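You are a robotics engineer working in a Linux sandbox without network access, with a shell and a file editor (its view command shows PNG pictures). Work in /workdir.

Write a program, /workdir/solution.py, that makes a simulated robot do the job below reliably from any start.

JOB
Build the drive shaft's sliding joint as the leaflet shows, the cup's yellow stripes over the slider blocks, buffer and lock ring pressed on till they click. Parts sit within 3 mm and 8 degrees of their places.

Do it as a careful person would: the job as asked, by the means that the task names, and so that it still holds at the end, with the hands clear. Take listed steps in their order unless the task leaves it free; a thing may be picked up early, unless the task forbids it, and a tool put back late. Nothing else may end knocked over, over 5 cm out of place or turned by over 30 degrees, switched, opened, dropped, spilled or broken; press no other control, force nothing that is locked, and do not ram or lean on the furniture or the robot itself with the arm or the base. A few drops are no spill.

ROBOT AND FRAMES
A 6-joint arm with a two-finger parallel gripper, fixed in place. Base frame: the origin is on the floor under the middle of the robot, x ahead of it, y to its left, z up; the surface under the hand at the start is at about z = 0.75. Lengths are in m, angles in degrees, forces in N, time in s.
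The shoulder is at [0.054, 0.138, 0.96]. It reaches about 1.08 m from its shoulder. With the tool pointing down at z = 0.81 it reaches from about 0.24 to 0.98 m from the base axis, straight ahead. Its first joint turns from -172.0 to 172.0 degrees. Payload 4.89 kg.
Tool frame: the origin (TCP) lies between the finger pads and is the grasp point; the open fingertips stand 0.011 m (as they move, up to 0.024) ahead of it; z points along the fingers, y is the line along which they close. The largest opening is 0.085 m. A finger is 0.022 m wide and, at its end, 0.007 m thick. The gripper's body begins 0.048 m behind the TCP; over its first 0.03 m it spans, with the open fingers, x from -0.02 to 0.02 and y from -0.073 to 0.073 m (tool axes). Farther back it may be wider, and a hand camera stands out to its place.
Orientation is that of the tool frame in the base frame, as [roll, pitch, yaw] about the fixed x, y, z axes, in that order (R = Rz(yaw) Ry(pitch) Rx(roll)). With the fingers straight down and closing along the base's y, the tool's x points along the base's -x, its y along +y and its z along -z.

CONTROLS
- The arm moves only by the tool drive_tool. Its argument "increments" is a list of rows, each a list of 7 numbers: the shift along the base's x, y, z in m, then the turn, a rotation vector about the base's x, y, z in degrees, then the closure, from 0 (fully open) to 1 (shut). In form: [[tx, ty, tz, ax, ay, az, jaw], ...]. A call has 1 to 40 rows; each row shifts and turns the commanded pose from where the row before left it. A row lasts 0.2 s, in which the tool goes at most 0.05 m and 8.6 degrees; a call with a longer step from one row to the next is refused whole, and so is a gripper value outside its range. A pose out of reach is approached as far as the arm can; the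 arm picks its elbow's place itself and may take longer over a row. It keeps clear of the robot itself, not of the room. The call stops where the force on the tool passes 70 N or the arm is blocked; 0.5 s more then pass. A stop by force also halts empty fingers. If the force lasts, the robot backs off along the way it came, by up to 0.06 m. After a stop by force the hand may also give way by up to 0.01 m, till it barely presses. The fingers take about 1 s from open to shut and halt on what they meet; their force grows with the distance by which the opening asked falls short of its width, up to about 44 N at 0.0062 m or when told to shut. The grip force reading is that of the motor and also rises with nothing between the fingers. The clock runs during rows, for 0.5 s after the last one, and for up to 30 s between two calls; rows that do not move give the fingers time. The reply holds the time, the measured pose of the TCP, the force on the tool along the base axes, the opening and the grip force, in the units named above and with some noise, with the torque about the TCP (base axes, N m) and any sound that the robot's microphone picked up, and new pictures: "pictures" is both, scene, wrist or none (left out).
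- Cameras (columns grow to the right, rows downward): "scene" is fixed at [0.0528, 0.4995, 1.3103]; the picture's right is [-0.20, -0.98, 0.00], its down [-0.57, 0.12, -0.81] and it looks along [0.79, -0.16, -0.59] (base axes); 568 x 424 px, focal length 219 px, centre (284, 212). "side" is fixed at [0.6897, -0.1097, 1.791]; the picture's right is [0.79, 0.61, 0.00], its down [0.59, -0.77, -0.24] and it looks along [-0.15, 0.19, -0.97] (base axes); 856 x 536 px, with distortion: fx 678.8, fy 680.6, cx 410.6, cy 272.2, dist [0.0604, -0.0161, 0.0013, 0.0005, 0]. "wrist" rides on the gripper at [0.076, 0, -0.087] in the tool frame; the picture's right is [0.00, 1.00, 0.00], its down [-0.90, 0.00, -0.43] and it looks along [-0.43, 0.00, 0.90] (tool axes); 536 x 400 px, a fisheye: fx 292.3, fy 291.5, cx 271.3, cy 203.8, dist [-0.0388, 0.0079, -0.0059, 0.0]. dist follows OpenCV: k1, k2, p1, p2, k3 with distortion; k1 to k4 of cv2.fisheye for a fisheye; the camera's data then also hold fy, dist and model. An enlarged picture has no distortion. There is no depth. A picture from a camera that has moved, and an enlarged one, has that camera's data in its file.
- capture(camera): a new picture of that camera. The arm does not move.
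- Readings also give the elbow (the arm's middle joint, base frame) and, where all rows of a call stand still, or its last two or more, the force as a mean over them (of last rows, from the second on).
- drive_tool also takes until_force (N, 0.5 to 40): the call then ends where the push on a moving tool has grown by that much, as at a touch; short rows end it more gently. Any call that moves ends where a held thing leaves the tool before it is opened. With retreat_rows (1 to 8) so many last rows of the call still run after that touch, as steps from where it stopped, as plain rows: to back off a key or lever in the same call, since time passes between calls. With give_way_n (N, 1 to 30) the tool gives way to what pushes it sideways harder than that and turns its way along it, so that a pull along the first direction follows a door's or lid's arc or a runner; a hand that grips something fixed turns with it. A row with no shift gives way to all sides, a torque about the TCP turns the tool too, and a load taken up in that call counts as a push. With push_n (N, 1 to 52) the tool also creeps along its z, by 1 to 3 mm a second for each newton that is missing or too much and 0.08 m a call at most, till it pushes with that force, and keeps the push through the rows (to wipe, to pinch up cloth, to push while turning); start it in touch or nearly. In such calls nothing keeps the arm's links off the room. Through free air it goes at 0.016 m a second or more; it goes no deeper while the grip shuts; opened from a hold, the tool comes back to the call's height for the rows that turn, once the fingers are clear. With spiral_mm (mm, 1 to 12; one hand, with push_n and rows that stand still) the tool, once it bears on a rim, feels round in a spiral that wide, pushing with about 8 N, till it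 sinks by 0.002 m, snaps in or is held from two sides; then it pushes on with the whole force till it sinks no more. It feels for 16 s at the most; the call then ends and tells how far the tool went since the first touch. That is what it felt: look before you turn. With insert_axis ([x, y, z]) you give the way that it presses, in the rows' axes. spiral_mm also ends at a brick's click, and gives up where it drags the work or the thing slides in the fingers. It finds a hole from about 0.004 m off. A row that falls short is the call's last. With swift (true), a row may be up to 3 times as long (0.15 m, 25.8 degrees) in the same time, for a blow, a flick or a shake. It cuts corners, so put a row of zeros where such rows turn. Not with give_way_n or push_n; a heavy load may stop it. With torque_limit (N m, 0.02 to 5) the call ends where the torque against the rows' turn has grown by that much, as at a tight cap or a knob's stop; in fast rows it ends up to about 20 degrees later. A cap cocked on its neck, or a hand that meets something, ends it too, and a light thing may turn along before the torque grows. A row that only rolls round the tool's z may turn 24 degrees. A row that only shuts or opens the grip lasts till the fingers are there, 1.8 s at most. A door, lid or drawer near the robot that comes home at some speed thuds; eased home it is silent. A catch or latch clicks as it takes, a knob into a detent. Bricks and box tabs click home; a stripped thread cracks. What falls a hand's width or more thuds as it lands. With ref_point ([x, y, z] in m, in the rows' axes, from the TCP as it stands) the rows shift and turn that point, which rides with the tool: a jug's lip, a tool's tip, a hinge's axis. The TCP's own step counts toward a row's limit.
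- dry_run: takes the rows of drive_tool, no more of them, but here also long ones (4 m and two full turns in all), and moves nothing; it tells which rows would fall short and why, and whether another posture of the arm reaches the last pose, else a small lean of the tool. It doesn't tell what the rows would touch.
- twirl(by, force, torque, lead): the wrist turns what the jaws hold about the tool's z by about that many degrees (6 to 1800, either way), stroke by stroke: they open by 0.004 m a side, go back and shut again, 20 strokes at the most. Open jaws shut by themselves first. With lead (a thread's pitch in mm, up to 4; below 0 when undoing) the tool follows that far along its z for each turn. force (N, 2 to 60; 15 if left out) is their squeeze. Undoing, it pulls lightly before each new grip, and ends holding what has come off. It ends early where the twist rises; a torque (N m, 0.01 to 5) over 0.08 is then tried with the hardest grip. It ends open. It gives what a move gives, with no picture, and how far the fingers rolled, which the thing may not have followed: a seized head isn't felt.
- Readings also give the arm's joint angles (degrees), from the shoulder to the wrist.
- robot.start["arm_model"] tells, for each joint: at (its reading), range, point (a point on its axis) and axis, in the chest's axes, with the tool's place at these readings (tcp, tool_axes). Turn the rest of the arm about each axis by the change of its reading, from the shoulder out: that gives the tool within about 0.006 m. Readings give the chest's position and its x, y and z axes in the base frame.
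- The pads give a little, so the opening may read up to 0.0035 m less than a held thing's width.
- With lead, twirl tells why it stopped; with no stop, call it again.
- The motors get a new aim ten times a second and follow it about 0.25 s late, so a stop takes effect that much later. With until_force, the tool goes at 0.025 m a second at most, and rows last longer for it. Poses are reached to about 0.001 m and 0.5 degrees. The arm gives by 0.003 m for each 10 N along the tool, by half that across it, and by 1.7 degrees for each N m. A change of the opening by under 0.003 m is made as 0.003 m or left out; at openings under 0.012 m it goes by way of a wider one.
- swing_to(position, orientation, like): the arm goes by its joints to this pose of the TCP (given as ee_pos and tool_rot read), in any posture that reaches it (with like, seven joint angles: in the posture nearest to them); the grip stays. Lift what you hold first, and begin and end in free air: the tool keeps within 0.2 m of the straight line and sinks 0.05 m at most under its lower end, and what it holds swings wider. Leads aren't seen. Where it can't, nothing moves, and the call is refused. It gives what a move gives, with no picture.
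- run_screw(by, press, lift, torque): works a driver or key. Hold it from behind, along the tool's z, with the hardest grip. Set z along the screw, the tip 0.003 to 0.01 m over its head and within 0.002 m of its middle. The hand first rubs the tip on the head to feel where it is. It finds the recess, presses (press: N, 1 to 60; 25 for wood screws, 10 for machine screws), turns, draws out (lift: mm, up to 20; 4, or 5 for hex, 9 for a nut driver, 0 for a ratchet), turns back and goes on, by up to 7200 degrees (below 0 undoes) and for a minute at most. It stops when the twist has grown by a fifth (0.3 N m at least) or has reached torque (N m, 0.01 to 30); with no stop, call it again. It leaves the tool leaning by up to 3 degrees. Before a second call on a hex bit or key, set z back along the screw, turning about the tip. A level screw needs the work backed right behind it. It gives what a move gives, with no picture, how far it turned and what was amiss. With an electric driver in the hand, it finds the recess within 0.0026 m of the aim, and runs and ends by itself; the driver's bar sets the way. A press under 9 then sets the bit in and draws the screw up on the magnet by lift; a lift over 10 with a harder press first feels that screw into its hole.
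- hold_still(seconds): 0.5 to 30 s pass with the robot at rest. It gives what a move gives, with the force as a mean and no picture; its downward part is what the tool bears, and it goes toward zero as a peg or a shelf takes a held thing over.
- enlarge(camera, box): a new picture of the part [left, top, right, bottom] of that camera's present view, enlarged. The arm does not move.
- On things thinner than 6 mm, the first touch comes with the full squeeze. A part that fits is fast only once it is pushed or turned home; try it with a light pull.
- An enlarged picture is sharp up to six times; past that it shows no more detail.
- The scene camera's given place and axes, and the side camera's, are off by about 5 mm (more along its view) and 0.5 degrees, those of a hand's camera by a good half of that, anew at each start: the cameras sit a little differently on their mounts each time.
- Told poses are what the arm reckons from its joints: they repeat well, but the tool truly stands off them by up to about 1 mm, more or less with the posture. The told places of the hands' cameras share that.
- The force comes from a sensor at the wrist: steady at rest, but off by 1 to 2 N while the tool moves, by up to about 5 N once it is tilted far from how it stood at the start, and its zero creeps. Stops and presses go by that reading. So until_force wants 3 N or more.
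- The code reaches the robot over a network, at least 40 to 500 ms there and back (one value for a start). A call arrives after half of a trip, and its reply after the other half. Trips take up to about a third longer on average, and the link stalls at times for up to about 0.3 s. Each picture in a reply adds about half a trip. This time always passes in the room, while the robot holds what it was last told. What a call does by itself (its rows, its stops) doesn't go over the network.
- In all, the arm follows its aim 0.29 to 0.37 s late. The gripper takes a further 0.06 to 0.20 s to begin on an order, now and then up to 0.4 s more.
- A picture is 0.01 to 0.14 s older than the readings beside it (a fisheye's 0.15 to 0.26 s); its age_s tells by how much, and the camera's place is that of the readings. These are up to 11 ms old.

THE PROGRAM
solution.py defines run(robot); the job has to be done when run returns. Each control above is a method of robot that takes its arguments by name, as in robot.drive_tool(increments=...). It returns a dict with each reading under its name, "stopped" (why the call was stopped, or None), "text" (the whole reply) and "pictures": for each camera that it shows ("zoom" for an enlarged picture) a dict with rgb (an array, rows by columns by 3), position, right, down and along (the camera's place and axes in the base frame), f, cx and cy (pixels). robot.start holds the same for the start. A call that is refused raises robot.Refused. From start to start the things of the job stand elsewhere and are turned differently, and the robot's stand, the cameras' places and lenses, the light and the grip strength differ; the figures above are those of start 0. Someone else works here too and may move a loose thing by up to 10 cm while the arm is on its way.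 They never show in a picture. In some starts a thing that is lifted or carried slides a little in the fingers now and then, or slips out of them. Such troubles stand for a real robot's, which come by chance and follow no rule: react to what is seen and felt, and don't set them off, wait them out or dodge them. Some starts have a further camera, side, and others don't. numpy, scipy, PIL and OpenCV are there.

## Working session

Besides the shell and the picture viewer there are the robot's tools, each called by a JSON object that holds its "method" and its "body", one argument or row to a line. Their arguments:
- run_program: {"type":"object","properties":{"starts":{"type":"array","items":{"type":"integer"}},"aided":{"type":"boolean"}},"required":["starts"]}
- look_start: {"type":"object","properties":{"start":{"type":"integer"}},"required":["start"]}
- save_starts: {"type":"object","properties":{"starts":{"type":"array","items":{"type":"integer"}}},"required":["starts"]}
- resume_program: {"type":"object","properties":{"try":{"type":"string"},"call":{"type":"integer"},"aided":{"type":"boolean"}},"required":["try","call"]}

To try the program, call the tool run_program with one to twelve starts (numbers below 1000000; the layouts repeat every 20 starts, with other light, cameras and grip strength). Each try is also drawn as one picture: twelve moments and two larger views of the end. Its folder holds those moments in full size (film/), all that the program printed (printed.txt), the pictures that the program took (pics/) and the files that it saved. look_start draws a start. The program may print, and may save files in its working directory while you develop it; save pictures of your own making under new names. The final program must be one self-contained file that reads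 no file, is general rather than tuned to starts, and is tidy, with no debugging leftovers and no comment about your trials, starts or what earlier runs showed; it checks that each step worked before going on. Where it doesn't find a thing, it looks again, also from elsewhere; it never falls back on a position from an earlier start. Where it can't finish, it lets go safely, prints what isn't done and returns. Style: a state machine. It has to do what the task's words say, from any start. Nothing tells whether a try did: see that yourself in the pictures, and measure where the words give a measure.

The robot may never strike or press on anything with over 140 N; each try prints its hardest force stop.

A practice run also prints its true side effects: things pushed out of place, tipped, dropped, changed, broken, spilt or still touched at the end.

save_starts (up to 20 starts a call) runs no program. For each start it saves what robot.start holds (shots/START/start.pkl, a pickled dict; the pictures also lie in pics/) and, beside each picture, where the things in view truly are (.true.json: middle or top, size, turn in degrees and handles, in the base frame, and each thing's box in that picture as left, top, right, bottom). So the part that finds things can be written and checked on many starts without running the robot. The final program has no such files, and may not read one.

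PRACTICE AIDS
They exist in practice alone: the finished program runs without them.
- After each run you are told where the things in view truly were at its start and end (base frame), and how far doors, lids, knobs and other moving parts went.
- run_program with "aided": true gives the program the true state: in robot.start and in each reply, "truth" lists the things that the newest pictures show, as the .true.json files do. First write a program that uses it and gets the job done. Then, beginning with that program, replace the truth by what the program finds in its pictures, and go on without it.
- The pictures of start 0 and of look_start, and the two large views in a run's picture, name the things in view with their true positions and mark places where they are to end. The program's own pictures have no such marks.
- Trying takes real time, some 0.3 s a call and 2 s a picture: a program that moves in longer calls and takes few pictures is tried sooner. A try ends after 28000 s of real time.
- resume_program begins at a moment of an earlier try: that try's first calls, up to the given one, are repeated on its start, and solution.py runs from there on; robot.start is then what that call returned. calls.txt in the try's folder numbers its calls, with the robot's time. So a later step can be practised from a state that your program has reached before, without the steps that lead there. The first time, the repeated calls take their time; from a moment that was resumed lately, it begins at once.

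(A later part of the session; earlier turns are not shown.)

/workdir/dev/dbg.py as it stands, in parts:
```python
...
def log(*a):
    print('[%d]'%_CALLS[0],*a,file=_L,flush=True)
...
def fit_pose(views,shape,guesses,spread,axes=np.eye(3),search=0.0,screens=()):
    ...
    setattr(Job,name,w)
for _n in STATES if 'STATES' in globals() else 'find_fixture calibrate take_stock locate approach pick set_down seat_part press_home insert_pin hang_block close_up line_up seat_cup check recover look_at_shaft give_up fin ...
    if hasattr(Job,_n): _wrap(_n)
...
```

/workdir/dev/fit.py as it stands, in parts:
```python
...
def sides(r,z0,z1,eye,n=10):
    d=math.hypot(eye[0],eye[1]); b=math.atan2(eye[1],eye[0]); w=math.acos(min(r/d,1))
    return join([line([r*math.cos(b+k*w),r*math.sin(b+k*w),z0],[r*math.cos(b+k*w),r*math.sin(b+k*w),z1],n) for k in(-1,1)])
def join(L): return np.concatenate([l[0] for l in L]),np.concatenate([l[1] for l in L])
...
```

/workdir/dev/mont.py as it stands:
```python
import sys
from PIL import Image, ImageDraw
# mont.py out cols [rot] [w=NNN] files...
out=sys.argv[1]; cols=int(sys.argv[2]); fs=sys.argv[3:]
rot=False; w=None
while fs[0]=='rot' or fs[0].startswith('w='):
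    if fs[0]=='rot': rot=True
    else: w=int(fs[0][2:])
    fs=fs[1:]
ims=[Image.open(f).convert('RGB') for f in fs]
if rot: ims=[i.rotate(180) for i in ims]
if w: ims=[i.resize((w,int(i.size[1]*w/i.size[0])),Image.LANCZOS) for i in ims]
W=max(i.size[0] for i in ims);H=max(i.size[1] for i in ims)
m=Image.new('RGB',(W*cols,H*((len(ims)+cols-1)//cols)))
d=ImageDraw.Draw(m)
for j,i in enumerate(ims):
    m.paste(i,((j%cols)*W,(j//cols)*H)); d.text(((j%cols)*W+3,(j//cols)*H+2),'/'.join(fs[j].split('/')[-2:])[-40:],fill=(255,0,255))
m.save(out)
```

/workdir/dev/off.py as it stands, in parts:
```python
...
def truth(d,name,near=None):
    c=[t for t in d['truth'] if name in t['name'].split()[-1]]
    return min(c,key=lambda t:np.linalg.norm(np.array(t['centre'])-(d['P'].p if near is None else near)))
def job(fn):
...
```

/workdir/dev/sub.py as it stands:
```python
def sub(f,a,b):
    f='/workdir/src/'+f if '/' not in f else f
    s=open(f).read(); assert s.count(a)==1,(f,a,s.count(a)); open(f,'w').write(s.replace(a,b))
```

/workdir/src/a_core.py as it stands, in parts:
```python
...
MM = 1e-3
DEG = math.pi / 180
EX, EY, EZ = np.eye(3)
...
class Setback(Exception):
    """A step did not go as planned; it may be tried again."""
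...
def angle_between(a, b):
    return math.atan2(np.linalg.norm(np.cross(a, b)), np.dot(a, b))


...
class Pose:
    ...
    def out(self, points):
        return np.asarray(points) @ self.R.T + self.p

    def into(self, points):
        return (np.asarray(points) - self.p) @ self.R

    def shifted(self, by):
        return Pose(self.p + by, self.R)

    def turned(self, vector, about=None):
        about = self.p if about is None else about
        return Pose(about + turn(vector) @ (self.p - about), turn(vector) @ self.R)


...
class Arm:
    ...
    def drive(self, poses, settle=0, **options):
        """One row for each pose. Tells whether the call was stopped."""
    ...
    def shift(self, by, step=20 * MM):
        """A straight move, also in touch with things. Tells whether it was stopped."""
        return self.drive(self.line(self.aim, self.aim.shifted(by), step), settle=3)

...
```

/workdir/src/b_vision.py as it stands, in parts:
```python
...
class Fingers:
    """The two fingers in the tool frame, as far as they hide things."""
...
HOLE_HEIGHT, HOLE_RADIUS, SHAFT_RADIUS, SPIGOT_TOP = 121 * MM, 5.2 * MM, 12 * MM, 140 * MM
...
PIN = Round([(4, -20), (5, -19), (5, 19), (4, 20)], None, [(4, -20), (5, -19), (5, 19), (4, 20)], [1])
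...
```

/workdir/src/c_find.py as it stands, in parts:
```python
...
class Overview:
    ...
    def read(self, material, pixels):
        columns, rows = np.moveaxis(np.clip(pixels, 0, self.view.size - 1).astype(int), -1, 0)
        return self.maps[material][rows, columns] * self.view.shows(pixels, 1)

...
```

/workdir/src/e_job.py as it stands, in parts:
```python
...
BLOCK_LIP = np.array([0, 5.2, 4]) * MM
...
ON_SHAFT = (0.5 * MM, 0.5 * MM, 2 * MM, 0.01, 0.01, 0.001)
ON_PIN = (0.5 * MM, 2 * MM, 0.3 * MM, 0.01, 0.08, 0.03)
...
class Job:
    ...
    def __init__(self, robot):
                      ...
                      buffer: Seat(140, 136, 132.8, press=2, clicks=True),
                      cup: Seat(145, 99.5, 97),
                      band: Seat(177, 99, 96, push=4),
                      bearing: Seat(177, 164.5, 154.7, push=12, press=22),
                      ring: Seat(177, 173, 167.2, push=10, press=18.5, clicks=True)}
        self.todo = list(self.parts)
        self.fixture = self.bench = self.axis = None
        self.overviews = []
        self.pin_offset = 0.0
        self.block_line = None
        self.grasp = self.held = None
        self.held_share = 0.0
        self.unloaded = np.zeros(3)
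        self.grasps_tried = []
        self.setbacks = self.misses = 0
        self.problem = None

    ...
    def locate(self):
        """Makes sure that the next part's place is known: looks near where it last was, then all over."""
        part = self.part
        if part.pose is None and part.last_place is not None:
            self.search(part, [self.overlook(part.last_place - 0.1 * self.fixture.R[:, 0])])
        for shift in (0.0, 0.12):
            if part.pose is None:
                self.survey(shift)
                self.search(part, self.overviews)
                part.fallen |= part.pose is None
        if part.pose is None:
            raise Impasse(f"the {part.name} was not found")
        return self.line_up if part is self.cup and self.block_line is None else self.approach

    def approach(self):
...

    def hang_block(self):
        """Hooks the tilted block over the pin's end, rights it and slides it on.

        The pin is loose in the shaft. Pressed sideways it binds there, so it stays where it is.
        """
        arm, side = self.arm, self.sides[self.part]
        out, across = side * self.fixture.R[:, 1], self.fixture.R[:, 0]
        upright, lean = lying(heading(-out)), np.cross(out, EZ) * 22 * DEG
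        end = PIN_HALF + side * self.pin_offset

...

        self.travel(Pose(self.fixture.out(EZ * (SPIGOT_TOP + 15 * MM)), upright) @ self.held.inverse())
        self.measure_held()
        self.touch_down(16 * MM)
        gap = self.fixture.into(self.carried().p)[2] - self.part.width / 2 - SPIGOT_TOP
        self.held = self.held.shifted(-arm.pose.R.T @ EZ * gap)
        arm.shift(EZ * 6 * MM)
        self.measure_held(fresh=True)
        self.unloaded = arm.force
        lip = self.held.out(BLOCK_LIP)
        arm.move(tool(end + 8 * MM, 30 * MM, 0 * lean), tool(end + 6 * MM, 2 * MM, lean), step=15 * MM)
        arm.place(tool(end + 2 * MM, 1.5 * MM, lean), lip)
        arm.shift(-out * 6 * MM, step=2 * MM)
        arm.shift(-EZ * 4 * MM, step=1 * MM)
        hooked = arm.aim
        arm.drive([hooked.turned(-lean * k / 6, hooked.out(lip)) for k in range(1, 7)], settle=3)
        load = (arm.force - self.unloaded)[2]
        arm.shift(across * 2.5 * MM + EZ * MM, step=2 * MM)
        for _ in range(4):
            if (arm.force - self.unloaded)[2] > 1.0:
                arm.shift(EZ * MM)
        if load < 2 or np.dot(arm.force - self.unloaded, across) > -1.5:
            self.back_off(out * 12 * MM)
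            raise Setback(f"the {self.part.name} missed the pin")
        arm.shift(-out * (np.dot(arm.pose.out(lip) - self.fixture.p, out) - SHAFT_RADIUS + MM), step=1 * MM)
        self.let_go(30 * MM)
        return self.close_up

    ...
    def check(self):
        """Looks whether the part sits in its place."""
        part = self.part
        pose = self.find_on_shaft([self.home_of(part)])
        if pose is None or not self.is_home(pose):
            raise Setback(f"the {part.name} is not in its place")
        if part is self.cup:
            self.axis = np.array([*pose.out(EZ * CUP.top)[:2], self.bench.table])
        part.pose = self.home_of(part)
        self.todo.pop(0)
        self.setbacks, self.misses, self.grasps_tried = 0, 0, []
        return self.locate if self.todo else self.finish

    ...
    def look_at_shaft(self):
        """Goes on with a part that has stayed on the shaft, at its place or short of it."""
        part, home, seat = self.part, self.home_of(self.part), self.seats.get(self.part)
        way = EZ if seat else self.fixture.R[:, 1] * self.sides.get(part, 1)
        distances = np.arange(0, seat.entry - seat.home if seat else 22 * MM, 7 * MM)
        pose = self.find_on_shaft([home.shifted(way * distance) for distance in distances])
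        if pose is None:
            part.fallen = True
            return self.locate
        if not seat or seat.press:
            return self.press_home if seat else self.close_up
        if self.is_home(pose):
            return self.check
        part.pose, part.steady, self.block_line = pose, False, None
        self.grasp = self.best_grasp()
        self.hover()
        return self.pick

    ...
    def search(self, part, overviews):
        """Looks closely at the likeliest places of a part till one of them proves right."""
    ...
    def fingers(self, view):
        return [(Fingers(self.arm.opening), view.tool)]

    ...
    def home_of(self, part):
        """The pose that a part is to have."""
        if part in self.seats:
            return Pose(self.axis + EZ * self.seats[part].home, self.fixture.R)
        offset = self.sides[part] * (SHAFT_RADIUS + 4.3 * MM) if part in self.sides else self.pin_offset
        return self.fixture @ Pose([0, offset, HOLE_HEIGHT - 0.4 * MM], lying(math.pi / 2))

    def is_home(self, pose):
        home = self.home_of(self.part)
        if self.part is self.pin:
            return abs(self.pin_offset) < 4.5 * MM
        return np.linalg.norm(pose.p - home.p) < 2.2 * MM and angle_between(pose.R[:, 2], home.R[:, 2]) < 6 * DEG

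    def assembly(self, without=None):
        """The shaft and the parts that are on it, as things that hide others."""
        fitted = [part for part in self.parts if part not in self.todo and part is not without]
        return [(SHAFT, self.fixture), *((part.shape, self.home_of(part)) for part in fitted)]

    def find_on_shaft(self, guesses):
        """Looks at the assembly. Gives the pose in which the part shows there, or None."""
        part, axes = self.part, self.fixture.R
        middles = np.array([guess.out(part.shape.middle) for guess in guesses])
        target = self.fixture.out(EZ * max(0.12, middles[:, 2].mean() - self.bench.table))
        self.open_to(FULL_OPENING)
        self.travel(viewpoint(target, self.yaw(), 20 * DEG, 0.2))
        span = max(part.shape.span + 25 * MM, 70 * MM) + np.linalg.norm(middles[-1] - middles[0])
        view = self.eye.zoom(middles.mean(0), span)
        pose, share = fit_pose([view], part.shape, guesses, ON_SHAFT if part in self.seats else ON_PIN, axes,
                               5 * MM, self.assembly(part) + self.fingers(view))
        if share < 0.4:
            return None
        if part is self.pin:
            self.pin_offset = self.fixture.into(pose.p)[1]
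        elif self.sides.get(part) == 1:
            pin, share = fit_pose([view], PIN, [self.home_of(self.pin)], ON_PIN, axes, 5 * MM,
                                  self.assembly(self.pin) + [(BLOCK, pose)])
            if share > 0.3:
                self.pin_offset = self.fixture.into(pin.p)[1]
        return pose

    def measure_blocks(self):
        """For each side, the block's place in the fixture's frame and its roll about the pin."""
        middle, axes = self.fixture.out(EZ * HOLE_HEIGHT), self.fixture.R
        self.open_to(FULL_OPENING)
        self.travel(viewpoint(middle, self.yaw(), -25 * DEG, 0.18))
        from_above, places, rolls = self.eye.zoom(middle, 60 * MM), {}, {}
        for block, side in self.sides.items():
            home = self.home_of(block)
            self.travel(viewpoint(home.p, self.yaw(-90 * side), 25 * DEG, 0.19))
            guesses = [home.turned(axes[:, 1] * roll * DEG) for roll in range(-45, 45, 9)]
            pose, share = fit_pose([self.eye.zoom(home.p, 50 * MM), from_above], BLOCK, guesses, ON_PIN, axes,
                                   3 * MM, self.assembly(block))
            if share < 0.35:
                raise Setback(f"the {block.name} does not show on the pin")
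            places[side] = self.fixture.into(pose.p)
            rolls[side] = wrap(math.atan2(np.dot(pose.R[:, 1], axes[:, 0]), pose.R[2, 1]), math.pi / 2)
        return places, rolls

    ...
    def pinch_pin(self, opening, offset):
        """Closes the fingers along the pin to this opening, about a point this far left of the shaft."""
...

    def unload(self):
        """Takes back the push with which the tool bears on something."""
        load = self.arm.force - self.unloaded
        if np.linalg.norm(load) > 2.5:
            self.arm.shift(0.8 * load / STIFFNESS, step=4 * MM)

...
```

```bash
cd /workdir && cat > dev/hooks.py <<'EOF'
import re,glob,sys,numpy as np
def nums(s): return np.array([float(x) for x in re.findall(r'-?\d+\.?\d*',s)])
for d in sorted(sum([glob.glob('/workdir/runs/%03d_start*'%int(a)) for a in sys.argv[1:]],[])):
    L=open(d+'/log.txt').read().split('\n'); pin=None; n=0
    for i,l in enumerate(L):
        m=re.search(r"\('pin', \[(.*?)\]",l)
        if m and 'TRUTH' in l: pin=nums(m.group(1))[1]
        if re.search(r'  \. hang_block',l):
            n+=1
            if n>3: continue
            def P(k):
                a=re.findall(r'\[(.*?)\]',L[k]); return nums(a[1]),nums(a[3])
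            k=i-1
            while 'shift<hang_block' in L[k-1]: k-=1
            (p0,f0),(p1,f1),(p2,f2),(p3,f3)=P(k),P(i-1),P(i),P(i+1)
            e=next(j for j in range(i,len(L)) if 'TRUTH' in L[j]); 
            q=re.search(r"\('pin', \[(.*?)\]",L[e]); after=nums(q.group(1))[1] if q else np.nan
            last=max(j for j in range(i,e) if 'shift<hang_block' in L[j]); p4,f4=P(last)
            side=np.sign(p0[1]); bl=[nums(x)[1] for x in re.findall(r"\('block', \[(.*?)\]",L[e])]
            print('%-12s %s x%4.1f z%5.1f | down dz%4.1f dF %4.1f %4.1f %4.1f | up x%4.1f z%5.1f F %4.1f %4.1f %4.1f | side x%4.1f Fx%4.1f | end Fx%4.1f Fy%4.1f | pin %+d push %d %s %s'%(d[-11:].strip('/'),'LR'[int(side<0)],p0[0],p0[2],p1[2]-p0[2],*((f1-f0)*[1,side,1]),p2[0],p2[2],*(f2*[1,side,1]),p3[0],f3[0],f4[0],f4[1]*side,pin*side,side*(pin-after),[int(abs(b)) for b in bl if b*side>0],'MISS' if any('missed' in x for x in L[i:e]) else ''))
EOF
python3 dev/hooks.py 32 33 34
```

```text
032_start10  L x-0.0 z142.3 | down dz-2.1 dF -0.5  0.4  5.5 | up x 0.3 z138.0 F -1.5 -1.1  5.6 | side x 1.4 Fx-3.6 | end Fx-4.7 Fy 1.6 | pin +3 push 0 [16] 
032_start10  R x 0.6 z142.7 | down dz-2.8 dF -0.4  0.6  3.4 | up x 0.4 z137.7 F -1.5 -0.9  4.7 | side x 0.9 Fx-6.6 | end Fx-5.0 Fy 1.2 | pin -1 push 1 [16] 
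032_start7   L x-0.1 z141.8 | down dz-1.5 dF -1.1  0.8  5.4 | up x 0.6 z138.3 F -0.3 -0.1  6.0 | side x 1.7 Fx-3.9 | end Fx-4.0 Fy 2.2 | pin +2 push 1 [15] 
032_start7   R x 0.2 z140.8 | down dz-2.0 dF -0.3  0.9  4.7 | up x 0.2 z136.8 F -0.1 -0.2  3.7 | side x 1.4 Fx-2.7 | end Fx-3.8 Fy 1.9 | pin +1 push 1 [17] 
033_start12  L x-0.3 z141.2 | down dz-1.9 dF -0.2  0.4  4.3 | up x 0.4 z137.1 F -1.1 -0.5  4.9 | side x 1.5 Fx-4.0 | end Fx-3.9 Fy 2.2 | pin +1 push 1 [16] 
033_start12  R x-0.2 z141.3 | down dz-2.0 dF -0.3  0.2  4.0 | up x 0.0 z137.1 F  0.2 -1.9  6.3 | side x 1.0 Fx-4.9 | end Fx-3.3 Fy 0.9 | pin +0 push 1 [16] 
033_start13  L x 0.0 z141.9 | down dz-2.1 dF -0.8  0.4  4.6 | up x 0.7 z137.8 F -0.9 -0.0  4.7 | side x 1.0 Fx-4.6 | end Fx-5.2 Fy 4.0 | pin +2 push 2 [17] 
033_start13  R x-0.4 z141.7 | down dz-2.1 dF -0.6  0.4  4.2 | up x 0.2 z137.4 F -0.8 -0.1  4.9 | side x 0.9 Fx-5.4 | end Fx-4.3 Fy 1.7 | pin +0 push 2 [16] 
033_start15  L x-0.4 z141.8 | down dz-1.8 dF -1.2  0.3  5.8 | up x 0.1 z137.9 F -0.7 -0.3  5.0 | side x 1.3 Fx-3.1 | end Fx-3.5 Fy 1.1 | pin +4 push 0 [17] 
033_start15  R x 0.2 z141.6 | down dz-2.7 dF -0.5  0.1  4.6 | up x 0.7 z137.0 F -2.1  0.3  5.5 | side x 1.0 Fx-4.8 | end Fx-5.5 Fy 3.5 | pin -2 push 1 [16] 
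033_start16  L x 0.1 z142.1 | down dz-2.5 dF -0.7  0.5  5.0 | up x 0.1 z137.9 F  1.0 -0.5  4.9 | side x 1.3 Fx-4.5 | end Fx-3.8 Fy 2.8 | pin +2 push 1 [16] 
033_start17  L x-0.2 z141.7 | down dz-2.0 dF -0.2  0.2  4.4 | up x 0.1 z137.5 F -0.8  0.1  5.0 | side x 1.3 Fx-3.4 | end Fx-3.4 Fy 1.4 | pin +1 push 1 [16] 
033_start17  R x 0.1 z142.7 | down dz-2.3 dF  0.2  0.5  2.2 | up x 0.2 z138.2 F  0.0 -0.2  3.5 | side x 1.3 Fx-4.7 | end Fx-5.6 Fy 2.9 | pin +0 push 2 [16] 
033_start18  L x-0.4 z142.1 | down dz-2.2 dF -0.7  0.4  5.2 | up x 0.0 z137.7 F -0.9 -0.8  5.2 | side x 1.2 Fx-3.9 | end Fx-3.6 Fy 2.6 | pin +2 push 2 [16] 
033_start18  R x 0.1 z142.2 | down dz-2.2 dF -0.1  1.1  4.9 | up x 0.5 z137.6 F -0.0  0.6  5.9 | side x 1.2 Fx-4.8 | end Fx-5.2 Fy 1.5 | pin +0 push 2 [17] 
033_start19  L x-0.6 z142.2 | down dz-2.4 dF -0.7  0.1  5.1 | up x 0.0 z137.9 F -0.2 -0.3  5.2 | side x 1.2 Fx-2.9 | end Fx-4.4 Fy 1.5 | pin +2 push 1 [16] 
033_start19  R x 0.3 z141.9 | down dz-2.0 dF -0.4  0.9  4.2 | up x 0.3 z137.8 F  0.2 -1.0  5.2 | side x 1.2 Fx-3.7 | end Fx-2.7 Fy 3.0 | pin +0 push 1 [16] 
033_start2   L x-0.2 z141.8 | down dz-2.8 dF  0.1  0.3  3.1 | up x 0.3 z137.4 F -1.2 -0.1  3.9 | side x 1.3 Fx-3.2 | end Fx 0.0 Fy 6.3 | pin +2 push 2 [16] 
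033_start2   R x 0.2 z142.3 | down dz-2.8 dF -0.9  0.2  3.7 | up x 0.7 z137.5 F -0.2 -0.3  4.4 | side x 1.3 Fx-4.1 | end Fx-5.4 Fy-1.3 | pin +0 push 2 [17] 
033_start8   L x-0.1 z140.5 | down dz-1.2 dF -0.8  0.3  7.1 | up x 0.3 z137.0 F -0.0 -0.1  7.1 | side x 1.0 Fx-6.0 | end Fx-5.8 Fy 2.7 | pin +2 push 1 [16] 
033_start8   R x 0.1 z141.5 | down dz-2.2 dF -0.8  0.5  4.3 | up x 0.6 z137.9 F -0.1 -0.8  4.5 | side x 1.2 Fx-4.7 | end Fx-3.4 Fy 3.6 | pin -1 push 1 [16] 
033_start9   L x 0.2 z140.2 | down dz-1.5 dF -1.3  1.2  8.5 | up x 0.3 z137.1 F -1.1 -0.5  8.5 | side x 1.2 Fx-4.3 | end Fx-3.2 Fy 3.5 | pin +1 push 1 [17] 
033_start9   R x-0.1 z142.4 | down dz-2.6 dF  0.2  1.0  4.7 | up x 0.2 z137.6 F  0.7 -0.2  5.5 | side x 1.0 Fx-3.6 | end Fx-4.7 Fy 1.9 | pin +0 push 2 [16] 
034_start0   L x 0.5 z141.8 | down dz-2.1 dF -0.7  0.5  5.5 | up x 0.9 z137.6 F -1.6 -0.7  6.9 | side x 1.1 Fx-6.8 | end Fx-5.1 Fy 0.8 | pin +2 push 1 [16] 
034_start0   R x 0.1 z142.6 | down dz-2.5 dF -0.3  0.2  2.8 | up x 0.9 z138.0 F -2.1  0.9  4.5 | side x 1.3 Fx-5.7 | end Fx-5.0 Fy 3.8 | pin -1 push 1 [17] 
034_start1   L x 0.5 z141.8 | down dz-2.3 dF -0.6  0.4  5.2 | up x 0.7 z137.3 F -1.3 -1.0  6.3 | side x 1.2 Fx-4.9 | end Fx-4.7 Fy 1.5 | pin +3 push 1 [16] 
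034_start1   R x 0.4 z142.0 | down dz-2.0 dF -0.3  0.7  4.3 | up x 0.4 z137.8 F -1.4  0.1  5.7 | side x 0.9 Fx-4.7 | end Fx-3.9 Fy 1.6 | pin +0 push 2 [16] 
034_start11  L x 0.0 z142.0 | down dz-2.0 dF -0.5  0.7  5.7 | up x 0.2 z137.8 F  0.2 -0.9  4.9 | side x 1.1 Fx-3.6 | end Fx-3.4 Fy 3.6 | pin +1 push 1 [16] 
034_start11  R x-0.2 z141.6 | down dz-2.3 dF  0.0  0.8  2.8 | up x 0.0 z136.9 F  0.1 -0.6  3.0 | side x 1.5 Fx-1.2 | end Fx-2.8 Fy 4.0 | pin +0 push 1 [16] 
034_start14  L x 0.4 z141.9 | down dz-2.2 dF -0.6  0.4  5.1 | up x-0.1 z137.5 F  0.6 -1.4  4.6 | side x 1.4 Fx-2.1 | end Fx-3.8 Fy 4.1 | pin +3 push 1 [16] 
034_start14  R x 0.4 z141.5 | down dz-2.4 dF  0.0  0.4  4.4 | up x 0.8 z136.9 F -0.0  0.2  5.7 | side x 1.5 Fx-4.5 | end Fx-4.6 Fy 2.8 | pin +0 push 1 [16] 
034_start15  L x-0.0 z142.1 | down dz-2.2 dF -1.3  1.2  5.3 | up x-0.2 z137.8 F  0.7 -1.4  5.8 | side x 1.5 Fx-3.7 | end Fx-3.5 Fy 1.8 | pin +3 push 1 [17] 
034_start15  R x 0.1 z141.6 | down dz-2.0 dF -0.1  0.4  5.3 | up x 0.7 z137.4 F -0.5 -0.6  4.6 | side x 1.1 Fx-4.0 | end Fx-3.9 Fy 3.3 | pin -1 push 2 [15] 
034_start16  L x 0.0 z141.1 | down dz-1.6 dF -0.3  0.1  4.1 | up x 0.6 z137.2 F -0.6 -0.6  5.8 | side x 1.1 Fx-4.3 | end Fx-3.6 Fy 4.2 | pin +3 push 1 [16] 
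034_start16  R x-0.0 z141.6 | down dz-1.8 dF -0.4  1.1  4.6 | up x-0.0 z137.5 F  0.3 -0.3  6.0 | side x 0.7 Fx-4.5 | end Fx-3.6 Fy 1.5 | pin -1 push 2 [16] 
034_start17  L x-0.3 z141.8 | down dz-2.1 dF -0.7  0.5  4.6 | up x-0.3 z137.2 F -0.5  0.5  5.8 | side x 0.9 Fx-1.8 | end Fx-3.0 Fy 2.1 | pin +2 push 2 [16] 
034_start17  R x 0.3 z142.3 | down dz-2.2 dF -0.3  1.0  3.6 | up x 0.6 z137.6 F -0.3  0.1  5.0 | side x 1.2 Fx-5.6 | end Fx-4.3 Fy 1.7 | pin +0 push 2 [16] 
034_start3   L x-0.2 z143.1 | down dz-3.4 dF -0.2  0.2  3.0 | up x-0.3 z137.4 F -0.1 -0.5  3.0 | side x 1.5 Fx-2.1 | end Fx-2.5 Fy 4.3 | pin +3 push 0 [16] 
034_start3   R x 0.6 z141.8 | down dz-2.1 dF -0.6  0.7  4.9 | up x 1.2 z137.2 F -1.8 -0.3  5.5 | side x 1.7 Fx-6.2 | end Fx-4.9 Fy 1.6 | pin +0 push 1 [16] 
034_start4   L x 0.4 z141.5 | down dz-2.2 dF -0.9 -0.1  5.4 | up x 0.4 z137.4 F  0.9 -0.1  5.0 | side x 0.8 Fx-5.0 | end Fx-3.8 Fy 2.6 | pin +2 push 1 [16] 
034_start4   R x 0.1 z141.5 | down dz-1.9 dF -0.7  0.6  3.9 | up x 0.6 z137.4 F -1.6 -0.0  5.9 | side x 1.2 Fx-5.5 | end Fx-4.4 Fy 1.7 | pin -1 push 1 [16] 
034_start5   L x-0.2 z140.9 | down dz-1.7 dF -0.2  0.4  5.2 | up x 0.0 z137.4 F  1.6 -2.0  6.2 | side x 0.9 Fx-4.1 | end Fx-3.8 Fy 2.3 | pin +2 push 2 [16] 
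034_start5   R x-0.2 z142.2 | down dz-2.0 dF  0.1  0.7  4.3 | up x 0.1 z138.0 F  0.2 -0.7  5.2 | side x 1.3 Fx-2.2 | end Fx-1.9 Fy 1.7 | pin +0 push 1 [16] 
034_start7   L x-0.6 z142.0 | down dz-2.4 dF -0.6  0.1  2.8 | up x-0.4 z137.5 F  0.4 -0.9  2.7 | side x 1.5 Fx-1.1 | end Fx-1.1 Fy 0.1 | pin +1 push 2 [33] MISS
034_start7   L x 0.4 z141.6 | down dz-2.1 dF -0.6  0.8  4.1 | up x-0.1 z135.4 F  0.7 -0.5 -0.9 | side x 2.2 Fx 0.3 | end Fx 0.3 Fy-0.2 | pin -1 push 2 [34] MISS
034_start7   L x-0.5 z141.6 | down dz-3.9 dF  0.0 -0.6  0.3 | up x-0.3 z135.3 F  0.3 -0.8 -0.8 | side x 1.9 Fx-0.2 | end Fx-0.2 Fy-0.2 | pin -3 push 2 [32] MISS
034_start9   L x 0.3 z140.5 | down dz-0.3 dF -1.7  1.8 10.0 | up x-0.0 z134.0 F  0.3 -0.2  0.4 | side x 2.4 Fx-0.1 | end Fx-0.1 Fy-0.2 | pin +2 push 5 [33] MISS
034_start9   L x-0.2 z141.7 | down dz-4.5 dF  0.0 -0.5  0.2 | up x-0.0 z135.7 F  0.6  0.1 -0.1 | side x 1.9 Fx 0.5 | end Fx 0.5 Fy 0.4 | pin -3 push 0 [34] MISS
034_start9   L x-0.0 z142.0 | down dz-4.5 dF -0.2  0.0  0.7 | up x-0.0 z135.0 F  0.0 -0.5  0.6 | side x 2.2 Fx-0.3 | end Fx 0.0 Fy 0.1 | pin -3 push 0 [34] MISS
```

```bash
cd /workdir && cat > /tmp/e3.py <<'EOF'
exec(open('/workdir/dev/sub.py').read())
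A,B,D,E=['/workdir/src/'+f for f in ('a_core.py','b_vision.py','d_parts.py','e_job.py')]
sub(E,'''        self.pin_offset = 0.0
        self.block_line = None
''','''        self.pin_offset = self.block_line = None
''')
sub(E,'''        return self.line_up if part is self.cup and self.block_line is None else self.approach
''','''        if part in self.sides and self.pin_offset is None:
            return self.ready_pin
        return self.line_up if part is self.cup and self.block_line is None else self.approach
''')
sub(E,'''    def hang_block(self):
''','''    def ready_pin(self):
        """Has the pin stand well out of the shaft on the next block's side, and notes how far."""
        side, home = self.sides[self.part], self.home_of(self.pin)
        for _ in range(3):
            pose = self.find_on_shaft(self.pin, [home.shifted(self.fixture.R[:, 1] * k * MM) for k in (-6, 0, 6)])
            if pose is not None and side * self.fixture.into(pose.p)[1] > -2 * MM:
                self.pin_offset = self.fixture.into(pose.p)[1]
                return self.approach
            self.pinch_pin(43 * MM, 3.5 * MM if side == 1 else -MM)
        raise Setback("the cross pin does not stand out of the shaft")

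    def hang_block(self):
''')
sub(E,'''        self.unloaded = arm.force
        lip = self.held.out(BLOCK_LIP)
''','''        lip, unloaded_upright = self.held.out(BLOCK_LIP), arm.force
''')
sub(E,'''        arm.shift(-out * 6 * MM, step=2 * MM)
        arm.shift(-EZ * 4 * MM, step=1 * MM)
        hooked = arm.aim
        arm.drive([hooked.turned(-lean * k / 6, hooked.out(lip)) for k in range(1, 7)], settle=3)
        load = (arm.force - self.unloaded)[2]
        arm.shift(across * 2.5 * MM + EZ * MM, step=2 * MM)
        for _ in range(4):
            if (arm.force - self.unloaded)[2] > 1.0:
                arm.shift(EZ * MM)
        if load < 2 or np.dot(arm.force - self.unloaded, across) > -1.5:
''','''        self.unloaded, self.pin_offset = arm.force, None
        arm.shift(-out * 6 * MM, step=2 * MM)
        arm.shift(-EZ * 2 * MM, step=1 * MM)
        hooked = self.bear(-EZ, 2.8, 4)
        arm.drive([arm.aim.turned(-lean * k / 6, arm.aim.out(lip)) for k in range(1, 7)], settle=3)
        self.unloaded = unloaded_upright
        arm.shift(across * 2 * MM + EZ * MM, step=2 * MM)
        self.bear(EZ, -1, 4)
        if not hooked or not self.bear(across, 2.2, 3):
''')
sub(E,'''    def unload(self):
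''','''    def bear(self, way, force, most):
        """Steps along a way, so many millimetres at most, till it pushes with this force. Tells whether it does."""
        for step in range(most + 1):
            if np.dot(self.unloaded - self.arm.force, way) > force:
                return True
            if step < most:
                self.arm.shift(way * MM)
        return False

    def unload(self):
''')
sub(E,'''        pose = self.find_on_shaft([self.home_of(part)])
''','''        pose = self.find_on_shaft(part, [self.home_of(part)])
''')
sub(E,'''self.find_on_shaft([home.shifted(way * distance)''','''self.find_on_shaft(part, [home.shifted(way * distance)''')
sub(E,'''        offset = self.sides[part] * (SHAFT_RADIUS + 4.3 * MM) if part in self.sides else self.pin_offset
''','''        offset = self.sides.get(part, 0) * (SHAFT_RADIUS + 4.3 * MM)
''')
sub(E,'''        home = self.home_of(self.part)
        if self.part is self.pin:
            return abs(self.pin_offset) < 4.5 * MM
        return np.linalg.norm(pose.p - home.p) < 2.2 * MM and angle_between(pose.R[:, 2], home.R[:, 2]) < 6 * DEG
''','''        home, slack = self.home_of(self.part), (5 if self.part is self.pin else 2.2) * MM
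        return np.linalg.norm(pose.p - home.p) < slack and angle_between(pose.R[:, 2], home.R[:, 2]) < 6 * DEG
''')
sub(E,'''    def find_on_shaft(self, guesses):
        """Looks at the assembly. Gives the pose in which the part shows there, or None."""
        part, axes = self.part, self.fixture.R
''','''    def find_on_shaft(self, part, guesses):
        """Looks at the assembly. Gives the pose in which the part shows there, or None."""
''')
s=open(E).read()
a=s.index('''        pose, share = fit_pose([view], part.shape, guesses, ON_SHAFT''')
b=s.index('''    def measure_blocks''')
s=s[:a]+'''        pose, share = fit_pose([view], part.shape, guesses, ON_SHAFT if part in self.seats else ON_PIN,
                               self.fixture.R, 5 * MM, self.assembly(part) + self.fingers(view))
        return pose if share > 0.4 else None

'''+s[b:]
open(E,'w').write(s)
sub('/workdir/dev/dbg.py','insert_pin hang_block close_up','insert_pin ready_pin hang_block close_up')
EOF
python3 /tmp/e3.py && ./build.sh && cat runs/03[234]_start*/log.txt | grep -o 'fit o[0-9]*_[a-z]*_find q [0-9.]*' | sed 's/fit o[0-9]*_//' | awk '{a[$1]=a[$1]" "$3} END{for(k in a){n=split(a[k],v," "); asort(v); print k, n, "min",v[1],v[2],v[3],"med",v[int(n/2)]}}' 2>/dev/null || python3 - <<'EOF'
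import re,glob,collections
a=collections.defaultdict(list)
for f in glob.glob('/workdir/runs/03[234]_start*/log.txt'):
    for k,q in re.findall(r'fit o\d+_(\w+_find) q ([\d.]+)',open(f).read()): a[k].append(float(q))
for k,v in a.items(): v.sort(); print(k,len(v),v[:5],v[len(v)//2])
EOF
```

```text
ring_find 20 min 0.67 0.70 0.72 med 0.84
buffer_find 20 min 0.88 0.90 0.91 med 0.93
boot_find 28 min 0.24 0.33 0.40 med 0.81
bearing_find 20 min 0.83 0.84 0.85 med 0.91
cup_find 20 min 0.74 0.81 0.83 med 0.88
band_find 20 min 0.87 0.88 0.90 med 0.95
plate_find 26 min 0.92 0.92 0.93 med 0.94
block_find 43 min 0.82 0.86 0.86 med 0.91
pin_find 46 min 0.42 0.43 0.50 med 0.70
```

```bash
cd /workdir && cat > /tmp/t3.py <<'EOF'
exec(open('/workdir/dev/off.py').read())
import collections,re
res=collections.defaultdict(list)
for d in sorted(glob.glob('/workdir/runs/034_start*'))[:12]:
    st=sorted(glob.glob(d+'/s*_finish.st'))
    if not st: continue
    j=job(st[0]); F=j.fixture
    fs=[f for f in sorted(glob.glob(d+'/o*_find.pkl')) if 'plate' not in f]
    names=[re.search(r'o\d+_(\w+)_find',f).group(1) for f in fs]
    fs=[f for k,f in enumerate(fs) if not (names[k]=='pin' and names[k-1]=='block')]
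    if len(fs)!=9: print(d,names); continue
    axis=j.axis
    for k in range(0,8):
        v=load(fs[k])['v']; j.todo=j.parts[k+1:]; p=j.part; home=j.home_of(p); seat=j.seats.get(p)
        way=EZ if seat else F.R[:,1]*j.sides.get(p,1)
        dist=np.arange(0,seat.entry-seat.home if seat else 22*MM,7*MM)
        scr=j.assembly(p)+[(Fingers(.085),v.tool)]
        pose,q=fit_pose([v],p.shape,[home],ON_SHAFT if seat else ON_PIN,F.R,5*MM,scr)
        pose2,q2=fit_pose([v],p.shape,[home.shifted(way*x) for x in dist],ON_SHAFT if seat else ON_PIN,F.R,5*MM,scr)
        res['absent '+p.name].append('%.2f%s/%.2f'%(q,'*'*j.is_home(pose),q2))
    for k in (1,2):
        dd=load(fs[k]); v=dd['v']; j.todo=j.parts[k+1:]; home=j.home_of(j.pin)
        pose,q=fit_pose([v],PIN,[home.shifted(F.R[:,1]*x*MM) for x in (-6,0,6)],ON_PIN,F.R,5*MM,j.assembly(j.pin)+[(Fingers(.085),v.tool)])
        e=(pose.p-truth(dd,'pin')['centre'])@F.R*1000
        res['pin%d'%k].append('%.2f(%.1f %.1f)'%(q,e[0],e[1]))
for k,v in res.items(): print(k,' '.join(v))
EOF
python3 /tmp/t3.py
```

```text
Traceback (most recent call last):
  File "/tmp/t3.py", line 20, in <module>
    res['absent '+p.name].append('%.2f%s/%.2f'%(q,'*'*j.is_home(pose),q2))
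                                                  ~~~^~~~~~~~~~~~~~~~
TypeError: can't multiply sequence by non-int of type 'numpy.bool'
```

```bash
cd /workdir && sed -i "s/'\*'\*j.is_home(pose)/'*'*int(j.is_home(pose))/" /tmp/t3.py && python3 /tmp/t3.py
```

```text
absent cross pin 0.27*/0.27 0.24/0.24 0.20/0.20 0.14/0.14 0.21*/0.25 0.23/0.23 0.24*/0.24 0.19*/0.35 0.20/0.20 0.17/0.22
absent left slider block 0.44/0.44 0.55/0.55 0.55/0.55 0.45/0.45 0.35/0.35 0.32/0.32 0.52/0.52 0.50/0.50 0.44/0.44 0.43/0.43
absent right slider block 0.23/0.23 0.41/0.41 0.40*/0.40 0.45/0.45 0.35*/0.35 0.33/0.33 0.50*/0.50 0.29/0.29 0.22*/0.22 0.26*/0.26
absent buffer 0.20*/0.25 0.20*/0.20 0.22*/0.34 0.20/0.23 0.26/0.29 0.14*/0.17 0.16*/0.19 0.21*/0.21 0.16/0.16 0.23*/0.23
absent cup 0.09/0.11 0.12/0.14 0.10/0.17 0.14/0.14 0.13/0.22 0.14/0.20 0.11/0.21 0.11/0.11 0.10/0.12 0.16/0.16
absent band 0.60/0.60 0.61/0.61 0.61/0.61 0.57/0.57 0.62/0.62 0.61/0.61 0.68/0.68 0.57/0.57 0.59/0.59 0.59/0.59
absent bearing 0.15/0.15 0.19/0.19 0.23/0.23 0.16/0.16 0.22/0.22 0.13/0.13 0.28/0.28 0.15/0.15 0.33/0.33 0.16/0.16
absent lock ring 0.45/0.45 0.44/0.44 0.44/0.44 0.47/0.47 0.37/0.37 0.39/0.39 0.40/0.40 0.33*/0.35 0.42/0.42 0.35*/0.35
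pin1 0.79(-0.4 -0.1) 0.79(-0.4 0.8) 0.81(-0.6 0.3) 0.75(-0.1 -0.5) 0.73(-0.4 -0.9) 0.72(0.0 0.0) 0.81(-0.7 0.2) 0.75(-0.2 0.3) 0.75(-0.8 0.1) 0.82(-0.3 -0.7)
pin2 1.00(0.0 -6.9) 0.89(0.1 -5.4) 0.91(-0.4 -6.5) 0.89(0.2 -6.1) 0.88(-0.1 -4.2) 0.78(-0.0 -6.4) 0.89(-0.5 -6.1) 1.00(0.9 -5.7) 0.89(-0.4 -6.5) 1.00(-0.0 -6.6)
```

```bash
cd /workdir && cat runs/0{2[2-9],3[0-4]}_start*/log.txt 2>/dev/null | grep -E 'fit o[0-9]*_(boot|ring|cup)_find' | sed 's/.*_\([a-z]*\)_find q \([0-9.]*\).*err \(.*\)/\1 \2 \3/' | sort -k2 -n | head -14; python3 dev/mont.py /tmp/m.png 4 w=380 $(grep -l . runs/034_start{0,1}/o*ring_find.jpg) $(ls runs/034_start{0,1}/o*band_find.jpg runs/034_start{0,1}/o*bearing_find.jpg runs/034_start{0,1}/o*boot_find.jpg)
```

```text
boot 0.24 [-145.2, -60.5, 83.3] yaw -103 tilt 67
boot 0.33 [-77.6, 77.2, 136.8] yaw 119 tilt 67
boot 0.40 [-15.9, -1.0, 15.2] yaw 98 tilt 40
boot 0.50 [7.6, 2.2, -2.2] yaw 109 tilt 20
boot 0.63 [-0.1, -0.4, -0.8] yaw -17 tilt 0
boot 0.65 [1.6, -0.0, -0.1] yaw 100 tilt 0
ring 0.67 [-0.3, -0.7, 0.4] yaw -81 tilt 0
ring 0.70 [-0.1, -0.2, -0.1] yaw -110 tilt 0
ring 0.72 [-1.6, -1.4, 1.1] yaw -61 tilt 0
cup 0.74 [0.2, 0.9, 1.3] yaw -133 tilt 2
ring 0.76 [-0.4, 0.2, 1.4] yaw -80 tilt 0
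boot 0.77 [-0.4, 0.0, -0.8] yaw 90 tilt 0
boot 0.77 [0.7, -0.6, -0.4] yaw 80 tilt 0
boot 0.78 [-0.1, -0.3, -0.5] yaw 136 tilt 0
```

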